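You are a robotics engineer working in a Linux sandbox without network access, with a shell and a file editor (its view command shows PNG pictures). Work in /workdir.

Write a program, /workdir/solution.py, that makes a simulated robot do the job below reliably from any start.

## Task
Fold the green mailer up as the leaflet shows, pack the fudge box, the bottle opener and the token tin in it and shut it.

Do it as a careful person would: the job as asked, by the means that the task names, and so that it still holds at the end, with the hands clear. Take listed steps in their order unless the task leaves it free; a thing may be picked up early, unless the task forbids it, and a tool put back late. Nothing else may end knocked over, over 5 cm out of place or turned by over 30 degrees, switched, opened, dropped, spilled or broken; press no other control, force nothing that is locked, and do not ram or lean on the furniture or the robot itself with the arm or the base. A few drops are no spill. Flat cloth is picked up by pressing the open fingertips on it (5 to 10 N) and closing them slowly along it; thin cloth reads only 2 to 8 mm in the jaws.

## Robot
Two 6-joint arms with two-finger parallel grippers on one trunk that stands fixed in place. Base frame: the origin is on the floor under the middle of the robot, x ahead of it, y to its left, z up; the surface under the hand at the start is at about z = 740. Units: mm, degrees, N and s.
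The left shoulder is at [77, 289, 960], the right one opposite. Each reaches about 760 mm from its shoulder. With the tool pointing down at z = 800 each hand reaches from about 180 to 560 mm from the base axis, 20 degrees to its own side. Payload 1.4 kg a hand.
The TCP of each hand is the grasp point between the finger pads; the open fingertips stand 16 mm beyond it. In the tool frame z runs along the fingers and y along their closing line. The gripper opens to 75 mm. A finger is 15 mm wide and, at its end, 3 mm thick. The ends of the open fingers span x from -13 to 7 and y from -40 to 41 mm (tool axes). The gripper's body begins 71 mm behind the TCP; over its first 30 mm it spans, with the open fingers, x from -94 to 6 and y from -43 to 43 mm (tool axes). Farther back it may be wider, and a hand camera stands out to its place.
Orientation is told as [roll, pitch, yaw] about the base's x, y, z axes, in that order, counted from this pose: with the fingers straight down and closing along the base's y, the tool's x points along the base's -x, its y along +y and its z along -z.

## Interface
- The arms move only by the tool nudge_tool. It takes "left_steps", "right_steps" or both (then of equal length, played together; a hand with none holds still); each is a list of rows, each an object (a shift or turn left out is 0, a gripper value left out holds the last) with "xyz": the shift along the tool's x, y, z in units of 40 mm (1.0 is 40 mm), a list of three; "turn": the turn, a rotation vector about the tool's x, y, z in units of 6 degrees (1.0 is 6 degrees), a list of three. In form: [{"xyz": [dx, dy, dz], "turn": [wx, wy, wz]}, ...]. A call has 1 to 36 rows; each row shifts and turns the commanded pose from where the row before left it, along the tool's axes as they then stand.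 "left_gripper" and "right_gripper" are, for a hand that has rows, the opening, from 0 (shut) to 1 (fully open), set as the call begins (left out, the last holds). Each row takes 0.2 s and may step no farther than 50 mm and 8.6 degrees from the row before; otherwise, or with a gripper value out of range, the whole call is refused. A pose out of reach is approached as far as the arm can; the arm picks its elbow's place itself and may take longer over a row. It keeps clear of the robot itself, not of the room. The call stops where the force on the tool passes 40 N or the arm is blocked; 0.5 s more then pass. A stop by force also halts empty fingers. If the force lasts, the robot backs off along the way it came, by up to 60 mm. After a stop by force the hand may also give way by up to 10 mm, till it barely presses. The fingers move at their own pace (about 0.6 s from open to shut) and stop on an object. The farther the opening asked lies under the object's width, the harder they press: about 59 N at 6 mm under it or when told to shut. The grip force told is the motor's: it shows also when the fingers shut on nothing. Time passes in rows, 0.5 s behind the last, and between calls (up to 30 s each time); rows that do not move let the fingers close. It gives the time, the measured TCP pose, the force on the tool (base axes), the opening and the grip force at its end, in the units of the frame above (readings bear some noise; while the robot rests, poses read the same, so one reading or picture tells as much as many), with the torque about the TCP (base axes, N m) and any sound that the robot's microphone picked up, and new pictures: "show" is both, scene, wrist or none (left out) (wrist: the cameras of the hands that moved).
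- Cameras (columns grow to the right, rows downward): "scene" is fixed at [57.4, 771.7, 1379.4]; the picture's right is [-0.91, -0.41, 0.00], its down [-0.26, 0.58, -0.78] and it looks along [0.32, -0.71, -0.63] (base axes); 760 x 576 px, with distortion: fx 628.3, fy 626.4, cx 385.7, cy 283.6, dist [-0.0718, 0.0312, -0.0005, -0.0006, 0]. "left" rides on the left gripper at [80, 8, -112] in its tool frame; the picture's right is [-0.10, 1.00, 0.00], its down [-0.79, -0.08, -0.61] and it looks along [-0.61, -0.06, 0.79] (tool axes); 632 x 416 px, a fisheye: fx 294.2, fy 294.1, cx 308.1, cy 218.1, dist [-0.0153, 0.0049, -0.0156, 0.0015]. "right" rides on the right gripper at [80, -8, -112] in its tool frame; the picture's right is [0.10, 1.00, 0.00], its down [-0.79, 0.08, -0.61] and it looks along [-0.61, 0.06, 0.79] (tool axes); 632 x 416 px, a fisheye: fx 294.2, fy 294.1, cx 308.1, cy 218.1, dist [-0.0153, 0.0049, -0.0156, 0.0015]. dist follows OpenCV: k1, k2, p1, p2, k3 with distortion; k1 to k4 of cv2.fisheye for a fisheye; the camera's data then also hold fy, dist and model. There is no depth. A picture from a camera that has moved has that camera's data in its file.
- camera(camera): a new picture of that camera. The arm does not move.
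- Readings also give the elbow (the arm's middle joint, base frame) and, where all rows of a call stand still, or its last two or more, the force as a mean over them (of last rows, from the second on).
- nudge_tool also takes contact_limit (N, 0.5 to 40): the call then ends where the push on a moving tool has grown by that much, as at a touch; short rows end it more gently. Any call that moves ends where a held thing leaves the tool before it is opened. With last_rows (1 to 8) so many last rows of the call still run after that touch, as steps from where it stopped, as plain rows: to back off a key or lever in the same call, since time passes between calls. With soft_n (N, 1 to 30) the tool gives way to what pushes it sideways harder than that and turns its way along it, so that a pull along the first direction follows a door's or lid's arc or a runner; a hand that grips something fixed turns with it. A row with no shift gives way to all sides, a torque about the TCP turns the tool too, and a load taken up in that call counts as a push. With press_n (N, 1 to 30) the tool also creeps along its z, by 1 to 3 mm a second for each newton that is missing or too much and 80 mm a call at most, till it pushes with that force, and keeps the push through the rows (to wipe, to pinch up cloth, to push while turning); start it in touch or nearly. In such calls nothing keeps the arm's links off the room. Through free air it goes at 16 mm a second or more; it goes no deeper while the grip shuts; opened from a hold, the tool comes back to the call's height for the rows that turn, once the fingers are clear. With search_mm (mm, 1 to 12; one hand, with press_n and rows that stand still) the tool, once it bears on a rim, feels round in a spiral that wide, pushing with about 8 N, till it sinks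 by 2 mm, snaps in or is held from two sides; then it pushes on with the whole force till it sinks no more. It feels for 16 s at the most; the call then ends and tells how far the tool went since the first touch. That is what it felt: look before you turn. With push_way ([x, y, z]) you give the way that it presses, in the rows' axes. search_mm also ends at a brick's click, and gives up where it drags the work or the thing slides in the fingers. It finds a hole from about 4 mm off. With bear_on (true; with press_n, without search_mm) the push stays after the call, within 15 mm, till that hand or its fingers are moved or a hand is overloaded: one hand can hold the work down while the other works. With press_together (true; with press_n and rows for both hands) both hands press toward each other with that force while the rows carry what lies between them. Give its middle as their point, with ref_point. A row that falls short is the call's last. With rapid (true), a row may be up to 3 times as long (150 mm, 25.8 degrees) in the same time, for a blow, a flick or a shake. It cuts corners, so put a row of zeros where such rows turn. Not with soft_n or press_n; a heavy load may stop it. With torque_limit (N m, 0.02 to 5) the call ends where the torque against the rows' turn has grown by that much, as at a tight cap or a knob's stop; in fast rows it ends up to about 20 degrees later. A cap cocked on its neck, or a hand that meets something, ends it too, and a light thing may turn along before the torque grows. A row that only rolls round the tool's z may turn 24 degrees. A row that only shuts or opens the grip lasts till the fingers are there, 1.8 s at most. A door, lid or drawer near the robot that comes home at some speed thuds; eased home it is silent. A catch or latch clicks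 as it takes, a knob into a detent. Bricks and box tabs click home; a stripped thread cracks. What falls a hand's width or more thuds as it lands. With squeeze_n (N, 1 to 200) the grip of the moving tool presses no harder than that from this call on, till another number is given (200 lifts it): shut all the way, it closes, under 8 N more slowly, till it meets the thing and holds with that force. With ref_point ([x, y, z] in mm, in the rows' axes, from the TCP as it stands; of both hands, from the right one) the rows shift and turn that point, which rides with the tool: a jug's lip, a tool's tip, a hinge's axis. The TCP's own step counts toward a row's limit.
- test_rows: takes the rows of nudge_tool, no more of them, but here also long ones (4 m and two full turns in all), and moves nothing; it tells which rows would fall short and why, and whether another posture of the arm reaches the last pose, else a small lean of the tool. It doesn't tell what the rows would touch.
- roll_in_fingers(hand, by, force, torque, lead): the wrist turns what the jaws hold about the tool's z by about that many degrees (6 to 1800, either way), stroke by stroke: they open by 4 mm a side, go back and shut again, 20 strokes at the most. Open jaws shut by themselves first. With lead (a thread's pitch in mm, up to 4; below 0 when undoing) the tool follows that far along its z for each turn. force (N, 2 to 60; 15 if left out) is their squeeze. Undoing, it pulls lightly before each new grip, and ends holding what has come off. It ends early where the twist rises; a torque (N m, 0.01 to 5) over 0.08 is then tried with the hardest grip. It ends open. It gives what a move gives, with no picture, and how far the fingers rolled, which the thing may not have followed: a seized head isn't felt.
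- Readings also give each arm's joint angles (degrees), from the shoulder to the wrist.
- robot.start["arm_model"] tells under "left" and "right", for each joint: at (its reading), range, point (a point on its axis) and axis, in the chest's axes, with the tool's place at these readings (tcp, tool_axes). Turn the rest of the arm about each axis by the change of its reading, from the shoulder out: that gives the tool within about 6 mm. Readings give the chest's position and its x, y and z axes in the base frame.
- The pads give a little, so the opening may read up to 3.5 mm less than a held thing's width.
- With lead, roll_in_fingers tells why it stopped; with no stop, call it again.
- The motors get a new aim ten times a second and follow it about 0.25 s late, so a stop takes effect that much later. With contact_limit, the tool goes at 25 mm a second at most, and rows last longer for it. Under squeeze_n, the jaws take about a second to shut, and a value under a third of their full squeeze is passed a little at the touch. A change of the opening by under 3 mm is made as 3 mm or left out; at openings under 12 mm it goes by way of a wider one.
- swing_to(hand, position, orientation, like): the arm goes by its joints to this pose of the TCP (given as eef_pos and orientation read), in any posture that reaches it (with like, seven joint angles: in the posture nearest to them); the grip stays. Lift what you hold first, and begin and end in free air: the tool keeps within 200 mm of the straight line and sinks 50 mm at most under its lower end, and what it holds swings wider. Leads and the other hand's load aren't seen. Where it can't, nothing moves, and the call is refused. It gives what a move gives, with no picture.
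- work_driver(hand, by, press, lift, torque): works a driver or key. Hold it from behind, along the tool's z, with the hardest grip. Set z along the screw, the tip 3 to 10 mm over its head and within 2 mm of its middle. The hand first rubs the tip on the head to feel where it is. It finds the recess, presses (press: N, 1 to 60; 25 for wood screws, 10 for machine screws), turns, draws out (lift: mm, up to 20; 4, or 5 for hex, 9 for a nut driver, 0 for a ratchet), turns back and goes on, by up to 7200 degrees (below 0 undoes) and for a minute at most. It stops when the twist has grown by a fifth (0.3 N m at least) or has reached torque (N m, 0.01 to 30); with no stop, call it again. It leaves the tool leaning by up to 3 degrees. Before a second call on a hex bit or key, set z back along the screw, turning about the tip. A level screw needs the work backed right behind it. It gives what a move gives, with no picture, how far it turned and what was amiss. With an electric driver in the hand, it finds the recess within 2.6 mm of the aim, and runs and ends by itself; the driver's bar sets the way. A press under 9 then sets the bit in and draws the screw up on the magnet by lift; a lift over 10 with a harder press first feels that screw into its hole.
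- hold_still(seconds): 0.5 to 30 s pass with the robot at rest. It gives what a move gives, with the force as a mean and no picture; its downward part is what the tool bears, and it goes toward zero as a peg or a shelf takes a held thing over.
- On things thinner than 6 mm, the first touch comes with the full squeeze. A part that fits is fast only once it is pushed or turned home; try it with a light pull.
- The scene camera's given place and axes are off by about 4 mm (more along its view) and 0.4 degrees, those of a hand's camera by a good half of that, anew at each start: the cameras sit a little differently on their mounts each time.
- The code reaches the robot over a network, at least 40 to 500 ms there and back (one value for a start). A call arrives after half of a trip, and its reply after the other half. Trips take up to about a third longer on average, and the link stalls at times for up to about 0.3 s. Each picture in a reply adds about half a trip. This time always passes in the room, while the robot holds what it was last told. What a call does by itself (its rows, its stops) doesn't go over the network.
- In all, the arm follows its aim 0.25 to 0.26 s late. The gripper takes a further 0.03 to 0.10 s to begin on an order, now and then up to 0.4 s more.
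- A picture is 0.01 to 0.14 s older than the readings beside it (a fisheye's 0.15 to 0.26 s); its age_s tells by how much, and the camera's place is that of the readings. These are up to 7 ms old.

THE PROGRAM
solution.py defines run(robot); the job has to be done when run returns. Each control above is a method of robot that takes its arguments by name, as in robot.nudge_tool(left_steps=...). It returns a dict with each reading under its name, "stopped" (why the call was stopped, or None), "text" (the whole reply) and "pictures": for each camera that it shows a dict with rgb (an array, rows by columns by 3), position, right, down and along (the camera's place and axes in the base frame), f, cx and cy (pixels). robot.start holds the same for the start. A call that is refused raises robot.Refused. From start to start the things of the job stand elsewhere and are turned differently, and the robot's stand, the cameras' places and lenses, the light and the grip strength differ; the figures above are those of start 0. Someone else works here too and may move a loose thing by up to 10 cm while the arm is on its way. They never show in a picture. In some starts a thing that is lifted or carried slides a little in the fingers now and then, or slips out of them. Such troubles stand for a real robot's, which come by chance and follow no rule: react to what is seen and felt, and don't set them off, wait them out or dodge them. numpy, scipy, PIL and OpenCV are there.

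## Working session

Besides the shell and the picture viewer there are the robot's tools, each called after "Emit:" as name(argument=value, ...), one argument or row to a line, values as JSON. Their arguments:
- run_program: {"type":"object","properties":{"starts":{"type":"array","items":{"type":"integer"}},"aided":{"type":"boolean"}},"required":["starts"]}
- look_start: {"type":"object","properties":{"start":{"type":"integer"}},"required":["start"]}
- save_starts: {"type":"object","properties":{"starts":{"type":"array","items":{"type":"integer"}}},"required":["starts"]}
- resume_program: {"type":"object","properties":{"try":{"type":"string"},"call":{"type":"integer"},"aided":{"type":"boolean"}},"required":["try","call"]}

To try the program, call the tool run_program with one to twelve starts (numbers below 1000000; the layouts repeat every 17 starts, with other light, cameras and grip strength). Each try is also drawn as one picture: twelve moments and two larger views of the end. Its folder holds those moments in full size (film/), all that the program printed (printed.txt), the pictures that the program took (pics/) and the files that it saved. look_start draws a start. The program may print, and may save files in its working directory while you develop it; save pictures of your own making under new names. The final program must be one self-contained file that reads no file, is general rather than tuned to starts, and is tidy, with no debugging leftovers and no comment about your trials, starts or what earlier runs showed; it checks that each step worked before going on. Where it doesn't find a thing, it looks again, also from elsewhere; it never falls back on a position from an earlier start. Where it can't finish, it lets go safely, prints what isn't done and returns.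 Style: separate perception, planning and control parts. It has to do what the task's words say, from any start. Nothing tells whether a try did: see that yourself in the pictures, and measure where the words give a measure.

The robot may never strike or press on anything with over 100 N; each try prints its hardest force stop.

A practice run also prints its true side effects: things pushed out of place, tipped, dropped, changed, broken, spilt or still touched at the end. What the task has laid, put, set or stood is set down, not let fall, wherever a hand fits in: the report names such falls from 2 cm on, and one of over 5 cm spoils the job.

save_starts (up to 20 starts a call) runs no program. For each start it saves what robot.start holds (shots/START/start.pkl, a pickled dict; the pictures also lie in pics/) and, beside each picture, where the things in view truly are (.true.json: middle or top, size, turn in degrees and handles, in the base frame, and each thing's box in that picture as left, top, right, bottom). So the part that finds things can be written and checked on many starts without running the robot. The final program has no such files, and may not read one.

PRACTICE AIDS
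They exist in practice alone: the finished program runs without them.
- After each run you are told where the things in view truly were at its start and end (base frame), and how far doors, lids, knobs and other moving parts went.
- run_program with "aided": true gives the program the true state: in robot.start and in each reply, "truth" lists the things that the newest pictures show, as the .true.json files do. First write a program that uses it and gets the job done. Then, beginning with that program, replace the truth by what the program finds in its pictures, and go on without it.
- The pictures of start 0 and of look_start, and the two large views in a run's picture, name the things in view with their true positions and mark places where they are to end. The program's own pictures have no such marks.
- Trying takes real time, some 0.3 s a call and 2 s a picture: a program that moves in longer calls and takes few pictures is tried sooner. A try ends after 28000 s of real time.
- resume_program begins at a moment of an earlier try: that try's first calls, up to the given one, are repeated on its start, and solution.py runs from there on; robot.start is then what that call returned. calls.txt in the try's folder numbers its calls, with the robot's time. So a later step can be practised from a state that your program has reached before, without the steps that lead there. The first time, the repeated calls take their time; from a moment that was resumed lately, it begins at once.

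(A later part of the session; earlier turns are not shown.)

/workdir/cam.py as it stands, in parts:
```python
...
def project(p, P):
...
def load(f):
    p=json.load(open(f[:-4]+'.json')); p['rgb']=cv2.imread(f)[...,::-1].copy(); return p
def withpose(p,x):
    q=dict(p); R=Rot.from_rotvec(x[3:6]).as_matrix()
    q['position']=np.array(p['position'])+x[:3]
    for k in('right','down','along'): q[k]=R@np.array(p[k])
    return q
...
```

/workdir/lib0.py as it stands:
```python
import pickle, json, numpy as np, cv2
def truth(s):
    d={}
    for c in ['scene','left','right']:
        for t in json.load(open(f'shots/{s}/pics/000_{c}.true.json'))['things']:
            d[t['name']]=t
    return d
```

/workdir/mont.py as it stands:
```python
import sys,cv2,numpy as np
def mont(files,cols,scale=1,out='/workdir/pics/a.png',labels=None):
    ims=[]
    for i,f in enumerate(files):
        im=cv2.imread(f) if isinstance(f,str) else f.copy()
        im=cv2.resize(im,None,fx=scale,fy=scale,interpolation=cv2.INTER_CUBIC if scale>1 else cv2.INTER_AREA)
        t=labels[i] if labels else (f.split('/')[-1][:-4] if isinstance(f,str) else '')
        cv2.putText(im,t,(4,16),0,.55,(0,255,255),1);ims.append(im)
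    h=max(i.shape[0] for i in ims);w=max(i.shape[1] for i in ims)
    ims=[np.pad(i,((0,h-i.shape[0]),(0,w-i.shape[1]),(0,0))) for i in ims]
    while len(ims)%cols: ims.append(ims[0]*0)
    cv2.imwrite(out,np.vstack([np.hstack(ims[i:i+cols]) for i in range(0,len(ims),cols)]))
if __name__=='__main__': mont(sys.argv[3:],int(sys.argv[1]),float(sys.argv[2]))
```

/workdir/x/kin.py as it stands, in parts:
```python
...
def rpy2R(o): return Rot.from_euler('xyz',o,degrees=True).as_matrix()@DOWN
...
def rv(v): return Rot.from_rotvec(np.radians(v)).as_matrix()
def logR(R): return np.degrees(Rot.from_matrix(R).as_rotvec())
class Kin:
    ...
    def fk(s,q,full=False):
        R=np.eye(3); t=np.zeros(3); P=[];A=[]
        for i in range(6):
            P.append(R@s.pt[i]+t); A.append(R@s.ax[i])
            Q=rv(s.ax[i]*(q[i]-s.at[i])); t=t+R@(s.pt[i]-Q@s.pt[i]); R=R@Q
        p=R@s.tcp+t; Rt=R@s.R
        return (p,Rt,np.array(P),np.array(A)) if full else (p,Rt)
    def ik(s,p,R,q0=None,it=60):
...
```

```bash
cd /workdir; cat > fit1.py <<'E'
from cam import *
import pickle,sys
sys.path.insert(0,'x')
from kin import *
np.set_printoptions(precision=2,suppress=True,linewidth=200)
st,D=pickle.load(open('runs/003_start16/d.pkl','rb'));H,ps,xs=pickle.load(open('fit0.pkl','rb'))
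Rm=rv([0,0,-93.6]);cm=np.array([448,7.6,740])
for hand in('left','right'):
    K=Kin(st['arm_model'][hand]);S=[]
    for (h,pc,Rc,r),p,x in zip(D,ps,xs):
        if h!=hand: continue
        q=withpose(p,x);C=np.array([q['right'],q['down'],q['along']]).T;c=Rm@q['position']+cm;C=Rm@C
        p0=r['pictures'][h];C0=np.array([p0['right'],p0['down'],p0['along']]).T
        t=np.array(r[h+'_eef_pos']);R=rpy2R(r[h+'_orientation']);j=np.array(r[h+'_joint angles'])[K.idx]
        Rt=C@C0.T@R;tt=c+C@C0.T@(t-p0['position'])
        a,B,P,A=K.fk(j,True)
        jc,_=K.ik(pc,Rc,j)
        S.append((t,R,j,tt,Rt,P,A,a,B,jc))
    print(hand,'fk-vs-reading',np.abs([s[7]-s[0] for s in S]).max(0),np.abs([logR(s[8]@s[1].T) for s in S]).max(0))
    print('cam in tool',R.T@(p0['position']-t),(R.T@C0).T.tolist())
    E=np.array([np.r_[s[3]-s[0],logR(s[4]@s[1].T)] for s in S]);print('tcp err mean',E.mean(0),'sd',E.std(0))
    # joint-space error
    J=np.array([K.ik(s[3]+s[7]-s[0],s[4],s[2])[0]-s[2] for s in S]);print('joint err mean',J.mean(0),'sd',J.std(0))
    def grav(s):
        t,R,j,tt,Rt,P,A=s[:7]
        com=[(P[1]+P[2])/2,(P[2]+P[3])/2,P[4],t+R@[-43,0,-110]];m=[1.3,1.0,.4,1.0];first=[1,2,3,5]
        return np.array([sum(np.cross(c-P[i],[0,0,-9.81e-3*mm])@A[i] for c,mm,f in zip(com,m,first) if i<=f) for i in range(6)])
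    G=np.array([grav(s) for s in S]);L=np.array([s[9]-s[2] for s in S])
    for i in np.argsort([s[2][3] for s in S]): print(np.round(S[i][2]),J[i],G[i][1:],L[i].round(1))
E
python3 fit1.py
```

```text
left fk-vs-reading [0.51 0.56 0.53] [0.09 0.13 0.11]
cam in tool [  80.23    7.3  -111.96] [[-0.09735764546933057, 0.9952104641499081, 0.00017582716706081522], [-0.7867070271737365, -0.07683823473488617, -0.612468406596037], [-0.609472360418101, -0.05972476565900524, 0.7904794584638903]]
tcp err mean [ 0.13 17.67 -7.48  3.46  4.34 -0.64] sd [4.01 6.68 5.09 1.26 0.54 0.22]
joint err mean [-1.72  3.31 -4.11  6.11 -0.03 -2.53] sd [0.71 0.76 2.01 1.52 0.49 0.7 ]
[ 48.  29. 115.   8. 104.  -1.] [-3.05  2.31 -1.19  4.1  -1.31 -3.76] [ 8.3   4.49  0.88 -0.12  0.  ] [ 0.3 -0.9  0.6 -0.8  0.7 -0.5]
[ 36.  41.  88.  16. 104. -43.] [-2.21  2.92 -3.6   6.07 -0.94 -2.85] [10.46  5.24  1.   -0.12  0.01] [ 0.3  1.3 -1.2 -0.9  0.6 -0.6]
[ 28.  38.  99.  22. 105. -31.] [-1.78  2.9  -3.65  5.95 -0.48 -2.63] [ 9.5   4.59  0.69 -0.14  0.  ] [-0.5 -1.8  0.8 -0.8 -1.  -0.7]
[ 39.  31. 104.  22. 113. -74.] [-2.63  2.9  -3.14  5.08 -0.53 -3.33] [ 8.82  4.75  0.73 -0.2   0.  ] [ 0.4 -1.4  0.8 -0.9  0.8 -0.7]
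[ 48.  35.  93.  24.  89. -45.] [-2.76  2.78 -2.29  5.83 -0.6  -3.49] [9.66 5.15 0.86 0.   0.  ] [-0.  -1.5  0.8 -0.7 -0.6 -0.7]
[ 25.  20. 109.  27.  94.  -6.] [-1.52  3.09 -2.88  5.24 -0.32 -2.57] [ 7.74  5.02  0.77 -0.04  0.  ] [-0.6 -1.2  0.5  1.  -0.8  0.4]
[  9.  21. 119.  27.  67.  38.] [-0.58  3.24 -4.05  6.58  0.02 -1.5 ] [ 7.14  4.28  0.48  0.22 -0.  ] [-0.1 -1.   0.5 -0.6 -1.   0.2]
[24. 55. 74. 33. 59. 56.] [-1.35  3.88 -6.76  9.38  0.02 -2.23] [11.32  4.86  0.6   0.28 -0.01] [ 0.2  1.7 -1.8 -0.2 -0.9  0.5]
[ 16.  20. 104.  34.  89.  30.] [-0.71  3.36 -3.42  5.58 -0.04 -1.39] [ 7.86  5.09  0.7   0.01 -0.  ] [-0.4 -1.  -1.3  0.4 -0.7 -0.7]
[ 37.   8. 117.  37. 105. -37.] [-2.48  2.95 -2.09  4.16 -0.35 -3.28] [ 6.07  5.01  0.62 -0.15  0.01] [-0.7 -1.1  0.7  0.  -0.9 -0.6]
[ 51.  39.  93.  44. 111.  45.] [-2.51  2.21 -1.38  4.23  0.4  -3.22] [ 9.36  4.38  0.26 -0.19  0.  ] [ 0.  -1.8  1.1 -1.  -0.3  0.3]
[ 38.  31.  80.  50.  84. -30.] [-2.18  3.47 -3.56  6.34  0.11 -2.71] [9.36 5.28 0.62 0.05 0.  ] [ 0.3 -1.5  1.1 -0.5 -0.8 -0.7]
[ 45.  53.  64.  51. 103.  32.] [-1.67  2.86 -3.31  5.61 -0.01 -3.02] [11.36  5.05  0.47 -0.12  0.  ] [-0.3  1.3 -0.9  0.4  0.8  0.5]
[28. 53. 72. 53. 64. 14.] [-1.44  3.71 -5.86  8.32  0.52 -2.52] [10.9   4.56  0.19  0.24 -0.  ] [-0.3 -0.1  1.1 -0.8 -0.7  0.5]
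[19. 39. 71. 55. 64. 21.] [-0.86  4.02 -5.78  7.68  0.28 -1.72] [10.16  5.22  0.54  0.24 -0.01] [-0.2  1.4 -1.2  0.8 -0.9 -0.6]
[14. 34. 87. 56. 84. 48.] [-0.8   3.47 -5.02  6.46  0.01 -1.25] [ 9.16  4.71  0.23  0.06 -0.  ] [ 0.5  1.2 -1.1  0.5  0.6  0.5]
[ 29.  48.  77.  61. 113.  43.] [-1.13  3.39 -5.21  6.45  0.31 -1.95] [10.26  4.34 -0.03 -0.21  0.  ] [-0.5  1.1 -0.9  0.7  0.8  0.5]
[ 40.  38.  79.  61. 129.  45.] [-1.76  2.57 -2.54  3.81  0.23 -2.64] [ 9.65  4.78  0.19 -0.34  0.01] [ 0.2  0.9 -0.4 -0.2  1.  -0.7]
[ 48.  50.  47.  62. 119.  47.] [-1.71  2.88 -2.6   4.31 -0.15 -2.96] [11.42  5.33  0.66 -0.25  0.  ] [ 0.1  1.2 -0.9  0.7  0.8  0.6]
[ 39.  66.  40.  65. 102. -22.] [-1.95  5.25 -8.54  8.75  0.22 -2.42] [12.31  5.11  0.41 -0.12  0.  ] [ 0.4  0.5  1.1 -0.9  0.8 -0.8]
[18. 56. 54. 65. 98. 42.] [-0.51  5.23 -8.93  8.79  0.12 -1.49] [11.49  4.96  0.28 -0.07  0.  ] [-0.3  1.2 -0.8  0.2 -0.6  0.5]
[ 56.  45.  58.  68.  97. -25.] [-2.47  2.5  -2.13  5.39  0.5  -3.07] [10.72  5.1   0.4  -0.07  0.  ] [ 0.1  1.  -0.8  0.4 -0.7 -0.6]
[ 44.  64.  38.  72. 123.  30.] [-1.84  3.95 -5.52  6.09  0.22 -2.85] [12.14  5.01  0.31 -0.29  0.01] [ 0.4  1.2 -0.5  0.2  1.1  0.4]
[ 38.  51.  69.  78. 102.  74.] [-1.44  3.6  -5.11  6.35  1.02 -1.81] [10.3   4.19 -0.33 -0.11  0.  ] [-0.6  0.1  1.   0.2 -0.6  0.3]
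right fk-vs-reading [0.61 0.61 0.65] [0.09 0.14 0.12]
cam in tool [  79.26   -7.54 -111.71] [[0.09589768136379964, 0.9954451893654138, 0.00022288629888756503], [-0.7873526487672923, 0.07595270135850224, -0.611871411029699], [-0.6091123247111107, 0.05848561426305202, 0.7909246353536471]]
tcp err mean [-2.51  2.52  2.59  1.52 -2.17 -0.27] sd [1.4  1.67 2.33 0.32 0.4  0.26]
joint err mean [ 0.4  -3.14  4.95 -4.44 -0.03  0.71] sd [0.26 1.29 2.67 1.65 0.19 0.34]
[ 26.  11. 122.  17.  80.  10.] [ 0.57 -2.72  2.95 -3.01 -0.06  0.69] [ 6.53  5.05  0.92  0.08 -0.  ] [-0.5 -1.3  0.9 -0.9  0.  -0.8]
[ 38.  50.  73.  19.  94. -44.] [ 0.19 -2.54  4.5  -4.08  0.07  0.5 ] [11.57  5.55  1.09 -0.04  0.01] [ 0.3 -1.9  0.8 -1.   0.2 -0.6]
[ 36.  22. 107.  24.  77.  37.] [ 0.55 -2.39  3.35 -3.77  0.49  0.44] [ 8.06  5.1   0.84  0.12 -0.  ] [ 0.3 -1.4  0.6 -0.6 -0.6  0.4]
[ 23.  47.  78.  30.  65. -38.] [-0.01 -2.6   4.36 -4.32 -0.01  0.14] [10.89  5.15  0.77  0.21 -0.  ] [ 0.1 -1.   0.3  1.2 -0.7  0.4]
[ 35.  29. 101.  31. 108. -10.] [ 0.48 -2.2   2.95 -2.95 -0.19  0.98] [ 8.68  4.9   0.65 -0.16  0.  ] [ 0.3 -1.4  0.7 -0.7  0.7 -0.8]
[ 36.  39.  83.  34. 116. -10.] [ 0.4  -2.5   3.83 -3.65 -0.25  0.68] [10.22  5.22  0.76 -0.22  0.  ] [ 0.3 -0.3 -1.1  0.8  0.6  0.7]
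[ 45.  35.  90.  36.  78. -26.] [ 0.35 -1.84  2.79 -3.12  0.16  0.72] [ 9.58  5.03  0.65  0.11 -0.  ] [ 0.3 -1.6  0.7 -0.4  0.2 -0.8]
[ 36.  16. 107.  38. 104.  50.] [ 0.82 -2.34  2.8  -2.97  0.14  0.91] [ 7.32  5.07  0.64 -0.12 -0.  ] [ 0.3 -1.4  0.9 -0.7  0.6  0.4]
[ 25.  34.  91.  44. 102.  36.] [ 0.68 -2.67  3.85 -3.68 -0.19  0.85] [ 9.28  4.86  0.46 -0.11  0.  ] [-0.2 -1.5 -0.5 -0.7  0.9  0.7]
[ 29.  24.  91.  44. 104.   8.] [ 0.53 -2.93  3.63 -3.19 -0.1   0.71] [ 8.5   5.33  0.71 -0.12  0.  ] [ 0.1  0.7 -0.9 -0.9  0.5  0.2]
[ 33.  24.  96.  47. 112. -32.] [ 0.9  -2.24  2.48 -2.43 -0.09  1.32] [ 8.19  4.98  0.47 -0.21  0.  ] [-0.2 -1.4  0.9  0.4 -0.5 -0.7]
[19. 33. 92. 48. 62. -4.] [ 0.19 -2.72  3.83 -4.03 -0.1   0.3 ] [ 9.05  4.7   0.32  0.25 -0.01] [-0.2 -0.7 -0.   0.8 -0.9  0.4]
[ 36.  16. 106.  48. 105.  33.] [ 0.81 -2.35  2.67 -2.87 -0.06  1.44] [ 7.07  4.85  0.39 -0.13  0.  ] [ 0.4 -0.9 -0.9  0.2  0.7 -0.6]
[31. 57. 55. 52. 83. 20.] [ 0.14 -4.19  7.62 -6.05  0.    0.73] [11.87  5.22  0.57  0.07 -0.  ] [ 0.3  1.2 -0.7 -1.2  0.3 -0.4]
[34. 47. 63. 56. 91. 25.] [ 0.68 -3.35  5.71 -4.97  0.13  0.54] [11.    5.22  0.54 -0.   -0.  ] [-0.4 -1.1  1.1 -1.1 -0.5  0.2]
[ 36.  42.  74.  57.  92. -67.] [ 0.42 -1.97  2.72 -2.95 -0.04  1.16] [10.18  4.92  0.33 -0.03  0.  ] [ 0.2 -1.7  0.7 -0.5  0.4 -0.6]
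[43. 52. 60. 58. 74. 34.] [ 0.4  -3.08  5.55 -5.23  0.36  0.66] [11.26  5.05  0.4   0.16 -0.  ] [ 0.2  1.2 -1.   0.7 -0.8  0.4]
[ 22.  57.  60.  59.  77. -30.] [ 0.11 -3.14  5.57 -5.03 -0.27  0.15] [11.47  4.83  0.26  0.11 -0.  ] [ 0.  -1.9  0.9  0.3  0.4  0.6]
[ 38.  66.  28.  63.  76. -54.] [ 0.06 -6.91 12.23 -8.79  0.13  0.56] [12.61  5.36  0.72  0.12  0.  ] [ 0.1  1.5  0.1  1.4 -0.6 -0.5]
[ 40.  46.  68.  66. 101. -19.] [ 0.5  -2.5   3.98 -3.94 -0.01  1.24] [10.46  4.81  0.18 -0.1   0.  ] [ 0.3  1.4 -1.5  0.8 -0.5 -0.6]
[18. 42. 77. 74. 79. 39.] [ 0.38 -3.19  4.63 -4.94 -0.18  0.65] [ 9.6   4.32 -0.22  0.11  0.  ] [-0.3  1.2 -0.2  0.8 -0.8  0.4]
[ 26.  55.  46.  75.  99. -18.] [ 0.19 -4.47  7.59 -5.76 -0.17  0.94] [11.4   4.95  0.25 -0.09  0.  ] [ 0.3  1.9 -2.2  1.1 -0.5 -0.6]
[12. 63. 58. 75. 61. 11.] [ 0.01 -3.75  6.74 -6.26 -0.26  0.17] [11.27  4.22 -0.27  0.26 -0.  ] [-0.3  0.4 -0.2  0.1 -0.7  0.4]
[27. 59. 34. 78. 91. 21.] [ 0.19 -6.82 12.44 -8.48 -0.23  0.59] [11.78  5.01  0.39 -0.01 -0.  ] [ 0.3  1.8 -1.   0.9  0.5  0.6]
```

```bash
cd /workdir; sed -i 's/^    for i in np.argsort.*$/    exec(open("fit2.py").read())/; /cam in tool/d' fit1.py; cat > fit2.py <<'E'
def cols(s,g,l):
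    t,R,j,tt,Rt,P,A=s[:7]
    Jj=np.vstack([np.cross(A,t-P).T*np.pi/180,A.T])
    I3=np.eye(3);Z=np.zeros((3,3))
    d={'off':Jj,'basep':np.vstack([I3,Z]),'baser':np.vstack([np.cross(I3,t-P[0]).T*np.pi/180,I3]),
       'toolp':np.vstack([R,Z]),'toolr':np.vstack([Z,R]),'grav':(Jj*g)[:,1:5],'lash':Jj*np.clip(l/[.3,1,.7,.6,.6,.5],-1,1),'gsign':(Jj*np.tanh(g/.1))[:,3:5],'gain':Jj*(j-[30,40,80,45,90,0])/50,
       'bend':np.vstack([np.cross(np.cross([0,0,1],t-P[0])/400,t-P[0])[:,None]*np.pi/180,np.cross([0,0,1],t-P[0])[:,None]/400])}
    return d
W=np.array([1,1,1,3,3,3])
for use in (['off'],['off','toolp','toolr'],['off','basep','baser'],['off','grav'],['off','toolp','toolr','grav'],['off','basep','baser','toolp','toolr'],['off','basep','baser','toolp','toolr','grav'],['off','basep','baser','toolp','toolr','grav','lash'],['off','basep','baser','toolp','toolr','grav','gsign'],['off','basep','baser','toolp','toolr','grav','gain']):
    A_=np.vstack([np.hstack([cols(s,g,l)[u] for u in use])*W[:,None] for s,g,l in zip(S,G,L)]);b=(E*W).ravel()
    x=np.linalg.solve(A_.T@A_+.03*np.eye(A_.shape[1]),A_.T@b);r=(b-A_@x).reshape(-1,6)/W
    print(use,'res',r.std(0))
    if len(use)>=6:
        k=0;o=''
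        for u in use: n=cols(S[0],G[0],L[0])[u].shape[1];o+=f' {u}{x[k:k+n]}';k+=n
        print('     ',o)
E
python3 fit1.py
```

```text
left fk-vs-reading [0.51 0.56 0.53] [0.09 0.13 0.11]
tcp err mean [ 0.13 17.67 -7.48  3.46  4.34 -0.64] sd [4.01 6.68 5.09 1.26 0.54 0.22]
joint err mean [-1.72  3.31 -4.11  6.11 -0.03 -2.53] sd [0.71 0.76 2.01 1.52 0.49 0.7 ]
['off'] res [2.09 5.62 2.84 0.39 0.57 0.22]
['off', 'toolp', 'toolr'] res [2.26 4.56 2.36 0.49 0.6  0.25]
['off', 'basep', 'baser'] res [1.58 2.51 0.87 0.28 0.27 0.24]
['off', 'grav'] res [1.4  5.24 2.14 0.73 0.32 0.25]
['off', 'toolp', 'toolr', 'grav'] res [1.4  4.47 2.01 0.67 0.42 0.24]
['off', 'basep', 'baser', 'toolp', 'toolr'] res [0.83 1.39 0.48 0.23 0.18 0.22]
['off', 'basep', 'baser', 'toolp', 'toolr', 'grav'] res [0.77 1.32 0.48 0.16 0.13 0.23]
       off[-0.08  0.78  0.73  4.89 -0.6  -1.04] basep[21.95  2.45 -3.39] baser[ 0.16 -1.53  0.08] toolp[ 3.85 -0.34 -0.2 ] toolr[ 0.16 -0.08 -0.38] grav[ 0.03 -0.04  0.69  1.  ]
['off', 'basep', 'baser', 'toolp', 'toolr', 'grav', 'lash'] res [0.65 0.71 0.31 0.14 0.12 0.07]
       off[-0.05  0.72 -0.08  4.81 -0.72 -0.78] basep[21.44  3.02 -2.91] baser[ 0.18 -1.53  0.05] toolp[ 3.4   0.44 -0.28] toolr[ 0.05 -0.08 -0.16] grav[0.05 0.12 0.62 0.69] lash[-0.2  -0.1  -0.01 -0.12 -0.12 -0.16]
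['off', 'basep', 'baser', 'toolp', 'toolr', 'grav', 'gsign'] res [0.72 1.26 0.49 0.17 0.13 0.23]
       off[-0.08  0.86  0.81  4.78 -0.56 -0.92] basep[22.07  2.37 -3.19] baser[ 0.14 -1.61  0.08] toolp[ 3.91 -0.29 -0.22] toolr[ 0.18 -0.06 -0.25] grav[ 0.03 -0.04  0.54 -0.73] gsign[0.12 0.43]
['off', 'basep', 'baser', 'toolp', 'toolr', 'grav', 'gain'] res [0.66 0.96 0.48 0.14 0.14 0.22]
       off[-0.06  2.35  0.13  4.78 -0.62 -0.64] basep[19.98  3.72 -1.81] baser[ 0.36 -1.3   0.06] toolp[ 3.36 -0.17 -1.33] toolr[ 0.18 -0.1   0.01] grav[-0.09  0.    0.47  0.45] gain[-0.71  0.08 -0.31 -0.3  -0.26 -0.09]
right fk-vs-reading [0.61 0.61 0.65] [0.09 0.14 0.12]
tcp err mean [-2.51  2.52  2.59  1.52 -2.17 -0.27] sd [1.4  1.67 2.33 0.32 0.4  0.26]
joint err mean [ 0.4  -3.14  4.95 -4.44 -0.03  0.71] sd [0.26 1.29 2.67 1.65 0.19 0.34]
['off'] res [1.87 2.63 2.3  0.22 0.35 0.24]
['off', 'toolp', 'toolr'] res [1.48 1.89 1.92 0.3  0.38 0.29]
['off', 'basep', 'baser'] res [1.21 1.43 1.28 0.23 0.3  0.25]
['off', 'grav'] res [1.77 2.2  1.49 0.39 0.33 0.25]
['off', 'toolp', 'toolr', 'grav'] res [1.38 1.86 1.52 0.36 0.31 0.29]
['off', 'basep', 'baser', 'toolp', 'toolr'] res [0.76 1.05 1.2  0.23 0.29 0.24]
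['off', 'basep', 'baser', 'toolp', 'toolr', 'grav'] res [0.76 0.96 1.17 0.21 0.21 0.24]
       off[-0.18  1.03  0.06 -2.49 -0.33 -0.11] basep[-9.76  1.24 -2.66] baser[ 0.66 -1.52 -0.18] toolp[ 1.36 -0.53 -1.61] toolr[-0.15 -0.04  0.16] grav[ 0.02 -0.01  0.57  1.51]
['off', 'basep', 'baser', 'toolp', 'toolr', 'grav', 'lash'] res [0.75 0.41 0.99 0.16 0.15 0.1 ]
       off[-0.09  0.88  0.2  -2.43 -0.37 -0.02] basep[-10.34  -0.47  -2.44] baser[ 0.31 -1.31 -0.09] toolp[ 1.   -0.19 -2.47] toolr[-0.28 -0.04  0.23] grav[ 0.02 -0.09  0.36  1.01] lash[-0.2  -0.12 -0.13 -0.16 -0.08 -0.15]
['off', 'basep', 'baser', 'toolp', 'toolr', 'grav', 'gsign'] res [0.73 0.96 1.18 0.2  0.21 0.24]
       off[-0.17  1.19 -0.01 -2.62 -0.32 -0.13] basep[-9.72  1.25 -2.09] baser[ 0.71 -1.56 -0.17] toolp[ 1.38 -0.58 -1.67] toolr[-0.14 -0.04  0.19] grav[0.01 0.02 0.37 1.74] gsign[ 0.14 -0.04]
['off', 'basep', 'baser', 'toolp', 'toolr', 'grav', 'gain'] res [0.77 0.8  0.94 0.16 0.17 0.18]
       off[-0.15 -2.83  1.48 -1.86 -0.41  0.19] basep[-11.7   -0.01  -5.2 ] baser[ 0.17 -0.89 -0.15] toolp[ 1.06 -1.18 -2.9 ] toolr[-0.16  0.04 -0.08] grav[ 0.35 -0.44  0.26  1.13] gain[-0.85 -1.99 -0.2  -0.61  0.01 -0.1 ]
```

```bash
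cd /workdir; grep -c short runs/003_start16/log.txt; cat > fit3.py <<'E'
import pickle,sys
sys.path.insert(0,'x')
from kin import *
np.set_printoptions(precision=2,suppress=True,linewidth=200)
st,D=pickle.load(open('runs/003_start16/d.pkl','rb'))
import matplotlib
E
cat > fit3.py <<'E'
import pickle,sys
sys.path.insert(0,'x')
from kin import *
np.set_printoptions(precision=2,suppress=True,linewidth=200)
st,D=pickle.load(open('runs/003_start16/d.pkl','rb'))
for hand in('left','right'):
    K=Kin(st['arm_model'][hand]);prev=None;V=[];L=[]
    for h,p,R,r in D:
        if h!=hand: continue
        j=np.array(r[h+'_joint angles'])[K.idx];jc,_=K.ik(p,R,j)
        if prev is not None:
            pb=p+(prev[0]-p)*.1;Rb=R@rv(logR(R.T@prev[1])*.1);jb,_=K.ik(pb,Rb,jc);V.append(jc-jb);L.append(jc-j)
        prev=(p,R)
    V=np.array(V);L=np.array(L)
    for i in range(6):
        o=np.argsort(V[:,i]);print(hand,i,' '.join(f'{V[k,i]:.1f}:{L[k,i]:.1f}' for k in o))
E
python3 fit3.py
```

```text
0
left 0 -4.5:-0.1 -3.6:-0.4 -2.9:-0.2 -2.5:-0.6 -2.1:-0.5 -1.7:-0.5 -1.6:-0.6 -1.6:-0.3 -1.4:-0.3 -0.9:-0.7 -0.8:-0.3 -0.2:-0.0 0.4:0.5 0.4:0.4 0.5:0.4 0.8:0.1 1.0:0.4 1.1:0.3 1.7:0.1 2.0:0.3 2.3:0.0 2.3:0.2 3.4:0.3
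left 1 -6.2:-1.4 -2.4:-1.1 -2.4:-1.2 -1.5:-1.5 -1.5:-1.0 -1.2:-1.8 -1.0:-1.5 -0.9:-0.1 -0.6:-1.8 -0.5:0.1 -0.2:0.5 -0.1:-1.0 0.7:-0.9 1.0:0.9 1.2:1.2 1.8:1.4 2.1:1.2 2.1:1.3 2.5:1.3 3.3:1.1 3.9:1.0 5.2:1.2 6.7:1.2
left 2 -13.0:-0.9 -8.9:-0.8 -8.0:-0.8 -4.0:-1.1 -3.9:-0.9 -2.8:-0.5 -2.7:-0.9 -1.8:-1.2 -1.4:-1.3 -0.8:-1.2 -0.7:-0.4 0.6:1.1 0.8:1.1 1.0:1.1 1.4:0.8 1.9:0.7 2.2:0.5 2.8:0.5 3.1:0.6 3.2:1.0 3.2:0.8 5.4:1.1 13.0:0.8
left 3 -12.8:-0.9 -5.6:-0.8 -5.5:-0.8 -5.0:-0.8 -2.8:-0.9 -2.4:-0.9 -1.6:-1.0 -0.3:0.2 -0.3:-0.7 -0.3:-0.6 0.5:-0.2 0.5:-0.5 0.7:0.4 0.8:0.0 1.1:1.0 2.9:0.8 3.0:0.2 3.3:0.5 3.4:0.7 3.9:0.2 4.0:0.4 7.3:0.4 7.9:0.7
left 4 -5.8:-0.7 -5.2:-0.9 -4.7:-0.6 -4.1:-1.0 -3.7:-1.0 -3.3:-0.9 -2.8:-0.7 -2.0:-0.8 -1.7:-0.8 -1.5:-0.6 -1.4:-0.6 -0.6:-0.7 -0.0:-0.3 0.2:0.8 0.4:0.6 1.3:0.8 1.7:0.6 1.9:1.1 2.3:0.8 3.1:0.8 3.8:0.8 4.4:1.0 4.4:0.7
left 5 -15.4:-0.7 -11.2:-0.7 -8.3:-0.6 -7.6:-0.6 -7.4:-0.7 -7.1:-0.7 -4.3:-0.8 -3.5:-0.6 -2.5:-0.6 -2.4:-0.5 -1.2:-0.7 -0.7:-0.7 -0.6:0.2 0.2:0.3 1.1:0.5 3.1:0.4 5.3:0.6 5.8:0.4 7.7:0.5 7.7:0.5 8.1:0.5 8.5:0.5 9.3:0.3
right 0 -2.8:-0.2 -2.7:-0.3 -1.9:0.0 -1.7:0.1 -1.3:-0.3 -1.3:-0.5 -0.4:-0.4 -0.4:-0.2 -0.2:-0.2 0.1:0.3 0.1:0.2 0.1:0.4 0.2:0.3 0.3:0.3 0.4:0.3 0.5:0.3 0.7:0.2 0.9:0.3 0.9:0.3 1.0:0.1 1.2:0.3 1.9:0.3 2.4:0.3
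right 1 -3.2:-1.4 -2.8:-1.4 -2.1:-1.6 -1.8:-1.7 -1.8:-1.5 -1.5:-1.4 -1.2:0.4 -1.1:-1.9 -1.1:-1.4 -1.0:-1.3 -0.7:-1.1 -0.1:-1.9 0.0:-0.9 0.4:-0.7 0.5:-1.0 0.9:-0.3 1.4:1.2 1.9:1.2 2.1:1.2 2.2:1.8 3.1:1.9 3.3:1.4 11.6:1.5
right 2 -22.0:0.1 -6.1:-2.2 -5.9:-1.0 -4.7:-1.5 -2.6:-1.0 -2.3:-0.7 -1.8:-1.1 -0.3:-0.0 -0.1:-0.9 -0.1:0.3 0.6:-0.2 1.2:0.9 1.3:1.1 1.3:0.9 1.5:0.9 3.0:0.8 3.3:0.7 3.6:-0.5 3.7:0.7 4.3:0.6 4.4:0.9 4.9:0.7 6.0:-0.2
right 3 -7.0:-0.6 -5.9:-0.7 -4.5:-1.0 -3.9:0.1 -2.8:-0.4 -2.7:-1.2 -2.5:-0.7 -2.3:-1.1 -2.2:-0.7 -1.1:-0.9 -1.0:-0.5 0.1:0.7 0.4:0.3 1.0:0.2 1.4:0.8 1.5:0.4 1.6:0.8 1.7:1.2 2.4:0.8 2.6:0.8 4.1:0.9 4.2:1.1 12.2:1.4
right 4 -3.9:-0.8 -3.5:-0.7 -3.0:-0.8 -2.9:-0.7 -1.9:-0.6 -1.5:-0.9 -0.5:-0.5 -0.4:0.2 -0.3:-0.5 -0.1:0.2 -0.1:-0.5 0.0:-0.5 0.1:0.0 0.1:-0.6 0.2:0.3 0.2:0.4 0.2:0.7 0.7:0.4 1.3:0.9 1.4:0.5 1.9:0.6 4.8:0.7 5.0:0.6
right 5 -9.3:-0.6 -7.0:-0.6 -6.8:-0.5 -6.3:-0.8 -5.3:-0.6 -5.2:-0.6 -3.6:-0.8 -2.9:-0.8 -2.5:-0.4 -2.3:-0.7 -1.7:-0.6 0.0:0.4 1.5:0.7 2.0:0.4 2.1:0.4 2.2:0.6 3.0:0.7 4.2:0.4 4.9:0.2 5.0:0.6 7.7:0.4 7.7:0.4 8.1:0.4
```

```bash
cd /workdir; python3 -c "
from lib0 import *
from cam import *
from mont import mont
import sys; sys.path.insert(0,'x')
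from kin import *
np.set_printoptions(precision=2,suppress=True,linewidth=200)
ims=[]
for s in range(17):
    st=pickle.load(open(f'shots/{s}/start.pkl','rb'));o=[]
    for h in('left','right'):
        p=st['pictures'][h];t=np.array(st[h+'_eef_pos']);R=rpy2R(st[h+'_orientation'])
        o+=[R.T@(p['position']-t),R.T@p['along']]
        if s<6:
            im=p['rgb'][150:250,200:430,::-1];im=cv2.resize((255*(im/255.)**.6).astype(np.uint8),None,fx=3,fy=3,interpolation=cv2.INTER_CUBIC)
            for y in(-37.5,37.5):
                u,v=(project(p,t+R@[0,y,16])[0]-[200,150]+.5)*3
                cv2.circle(im,(int(u),int(v)),2,(0,0,255),-1)
            ims.append(im)
    if s<8:print(s,*o,p['cx'],p['cy'],p['dist'])
mont(ims,2,1)
"
```

```text
0 [  80.01    8.58 -111.8 ] [-0.61 -0.06  0.79] [  79.56   -7.08 -111.87] [-0.61  0.06  0.79] 308.1 218.1 [-0.02  0.   -0.02  0.  ]
1 [  79.24    7.02 -111.48] [-0.61 -0.06  0.79] [  79.76   -8.17 -112.05] [-0.61  0.06  0.79] 308.1 218.1 [-0.02  0.   -0.02  0.  ]
2 [  78.77    7.51 -111.62] [-0.61 -0.06  0.79] [  79.67   -8.08 -111.55] [-0.61  0.06  0.79] 308.1 218.1 [-0.02  0.   -0.02  0.  ]
3 [  80.26    8.25 -111.94] [-0.61 -0.06  0.79] [  79.33   -6.82 -111.92] [-0.61  0.06  0.79] 308.1 218.1 [-0.02  0.   -0.02  0.  ]
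4 [  78.96    7.49 -111.71] [-0.61 -0.06  0.79] [  79.69   -8.23 -111.97] [-0.61  0.06  0.79] 308.1 218.1 [-0.02  0.   -0.02  0.  ]
5 [  79.15    8.5  -111.75] [-0.61 -0.06  0.79] [  79.42   -7.79 -111.96] [-0.61  0.06  0.79] 308.1 218.1 [-0.02  0.   -0.02  0.  ]
6 [  78.86    7.03 -111.88] [-0.61 -0.06  0.79] [  79.64   -7.91 -112.07] [-0.61  0.06  0.79] 308.1 218.1 [-0.02  0.   -0.02  0.  ]
7 [  79.87    8.27 -111.03] [-0.61 -0.06  0.79] [  79.27   -8.08 -111.95] [-0.61  0.06  0.79] 308.1 218.1 [-0.02  0.   -0.02  0.  ]
```

View /workdir/pics/a.png

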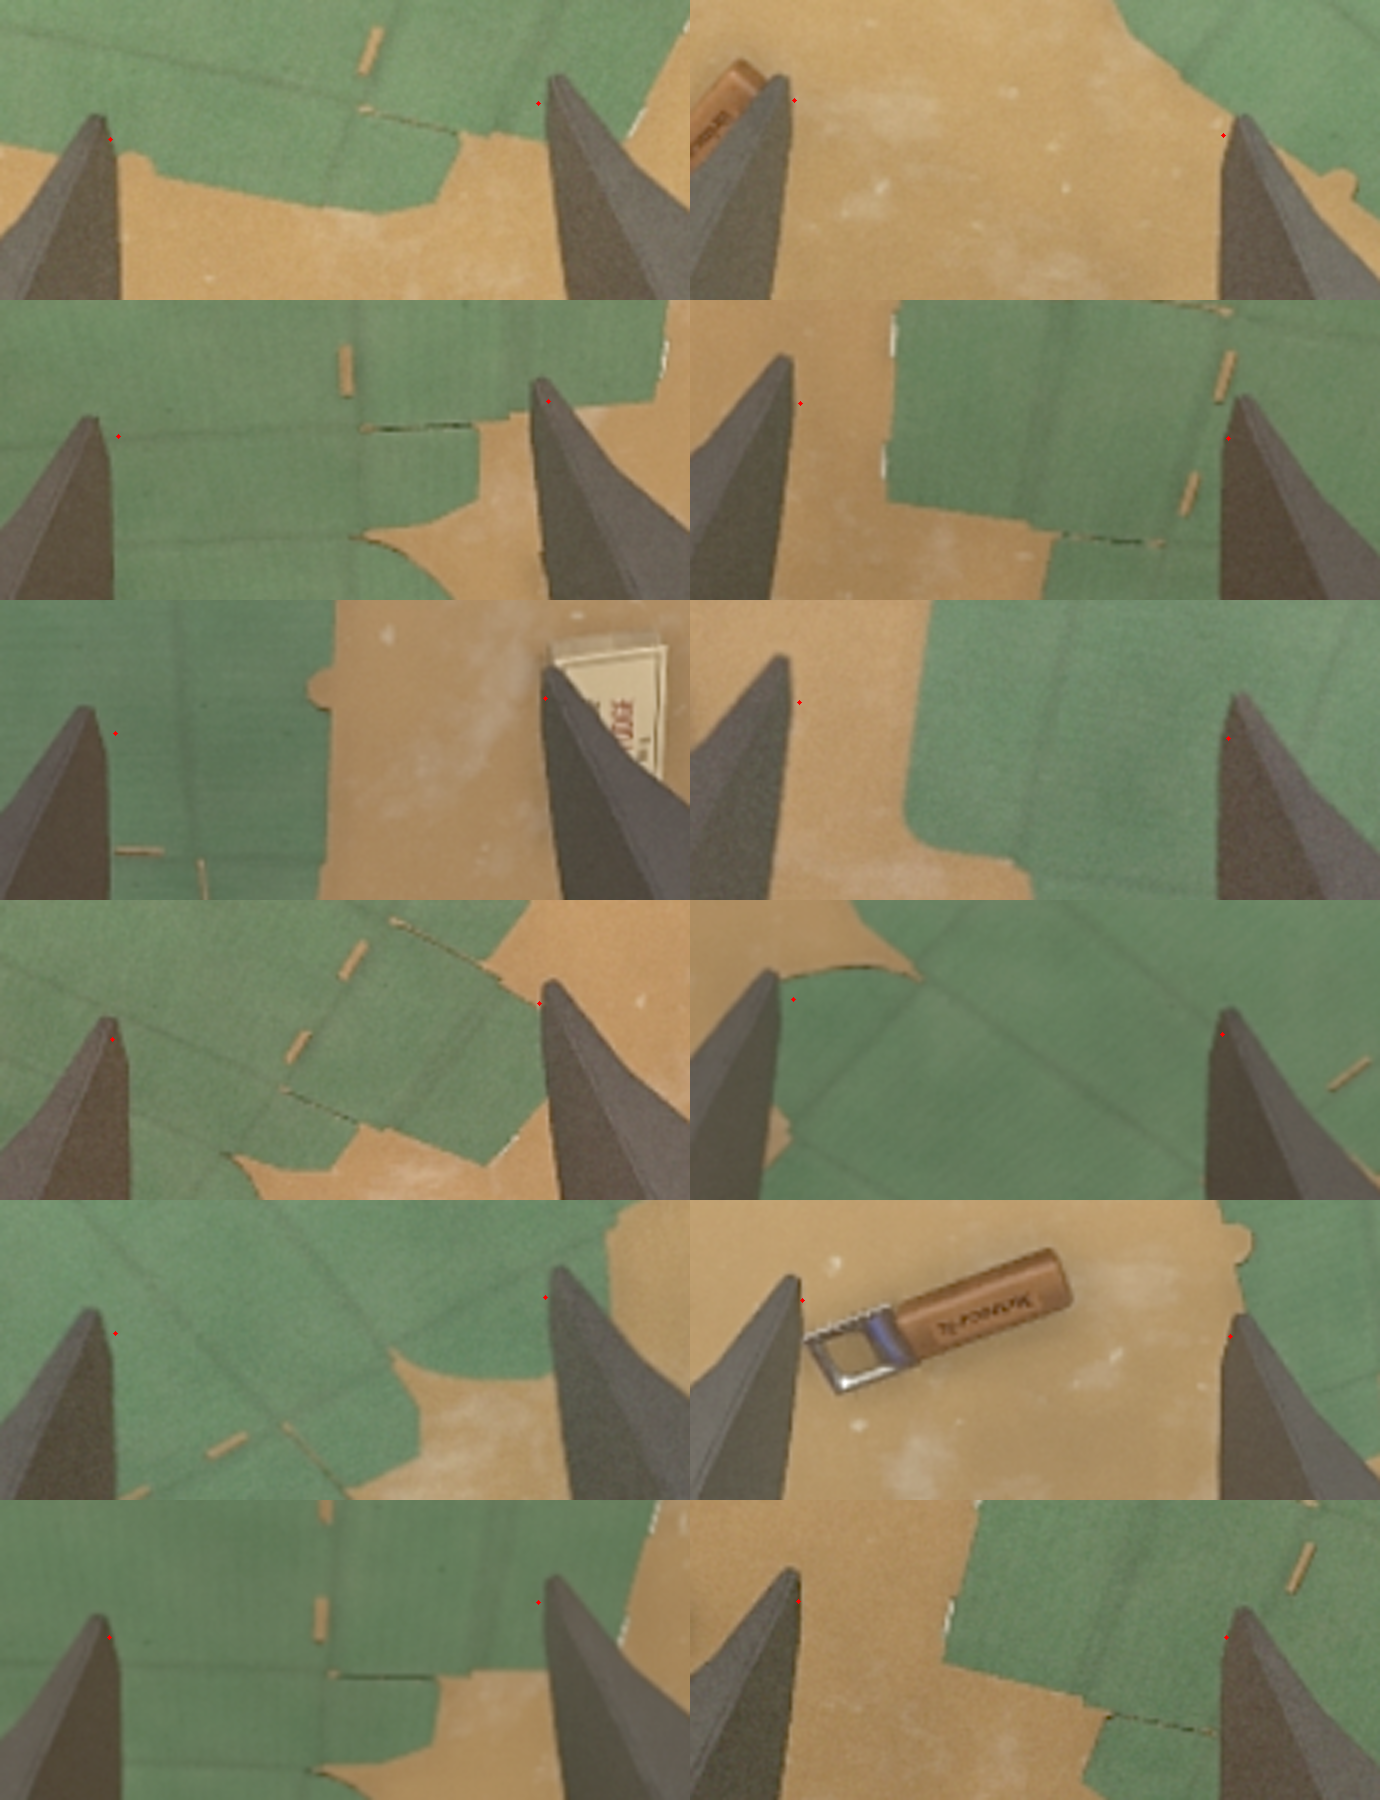

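```bash
cd /workdir; cat > fit4.py <<'E'
import pickle,sys
sys.path.insert(0,'x')
from kin import *
np.set_printoptions(precision=2,suppress=True,linewidth=200)
st,D=pickle.load(open('runs/003_start16/d.pkl','rb'))
for hand in('left','right'):
    K=Kin(st['arm_model'][hand]);T=[];L=[]
    for h,p,R,r in D:
        if h!=hand: continue
        j=np.array(r[h+'_joint angles'])[K.idx];j,_=K.ik(np.array(r[h+'_eef_pos']),rpy2R(r[h+'_orientation']),j);jc,_=K.ik(p,R,j)
        a,B,P,A=K.fk(j,True)
        T.append(np.cross(A,a-P)@r[h+'_wrist_force']/1000+A@r[h+'_ft_torque']);L.append(jc-j)
    T=np.array(T);L=np.array(L)
    for i in range(6):
        c=np.polyfit(np.radians(L[:,i]),T[:,i],1);print(hand,i,c,np.std(T[:,i]-np.polyval(c,np.radians(L[:,i]))).round(2),np.abs(T[:,i]).mean().round(2))
print(D[3][3]['text'])
E
python3 fit4.py
```

```text
left 0 [-46.22  -0.12] 0.56 0.51
left 1 [27.5   0.35] 0.62 0.75
left 2 [-110.55    0.28] 0.98 2.02
left 3 [79.14  0.61] 1.36 1.53
left 4 [ 0.67 -0.02] 0.2 0.17
left 5 [-8.17 -0.1 ] 0.16 0.16
right 0 [-41.49   0.01] 0.45 0.41
right 1 [23.16  0.18] 0.82 0.83
right 2 [-122.27   -0.49] 0.68 1.93
right 3 [34.93 -0.26] 1.54 1.49
right 4 [-2.18 -0.01] 0.15 0.13
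right 5 [-4.48 -0.05] 0.15 0.13
t: 25.4
left_eef_pos: [490.1, 16.8, 824.5]
left_orientation: [15.0, -4.6, -60.5]
left_wrist_force: [-1.7, 1.2, 0.5]
left_mean force: [0.58, 0.29, 1.14]
left_ft_torque: [-0.08, 0.09, 0.04]
left_gripper_width: 0.0
left_grip_force: 42.5
left_joint angles: [39.1, 65.8, 0.0, 39.6, 64.8, 102.2, -21.9]
left_elbow: [262.1, 136.2, 1068.0]
right_eef_pos: [303.9, -453.9, 978.5]
right_orientation: [-0.2, -0.1, 0.2]
right_wrist_force: [3.9, -2.6, 0.7]
right_mean force: [3.52, -2.4, 1.1]
right_ft_torque: [-0.05, -0.05, 0.06]
right_gripper_width: 0.0
right_grip_force: 40.3
right_joint angles: [-28.0, 11.6, 0.0, 92.1, 76.1, 90.1, -28.2]
right_elbow: [125.2, -334.2, 1218.8]
left joints allow a turn about the tool's z of: [90.0, -140.0]
chest position: [-0.1, -0.0, 959.9]
chest axes: [[1.0, 0.0, 0.0], [0.0, 1.0, 0.0], [0.0, 0.0, 1.0]]
```

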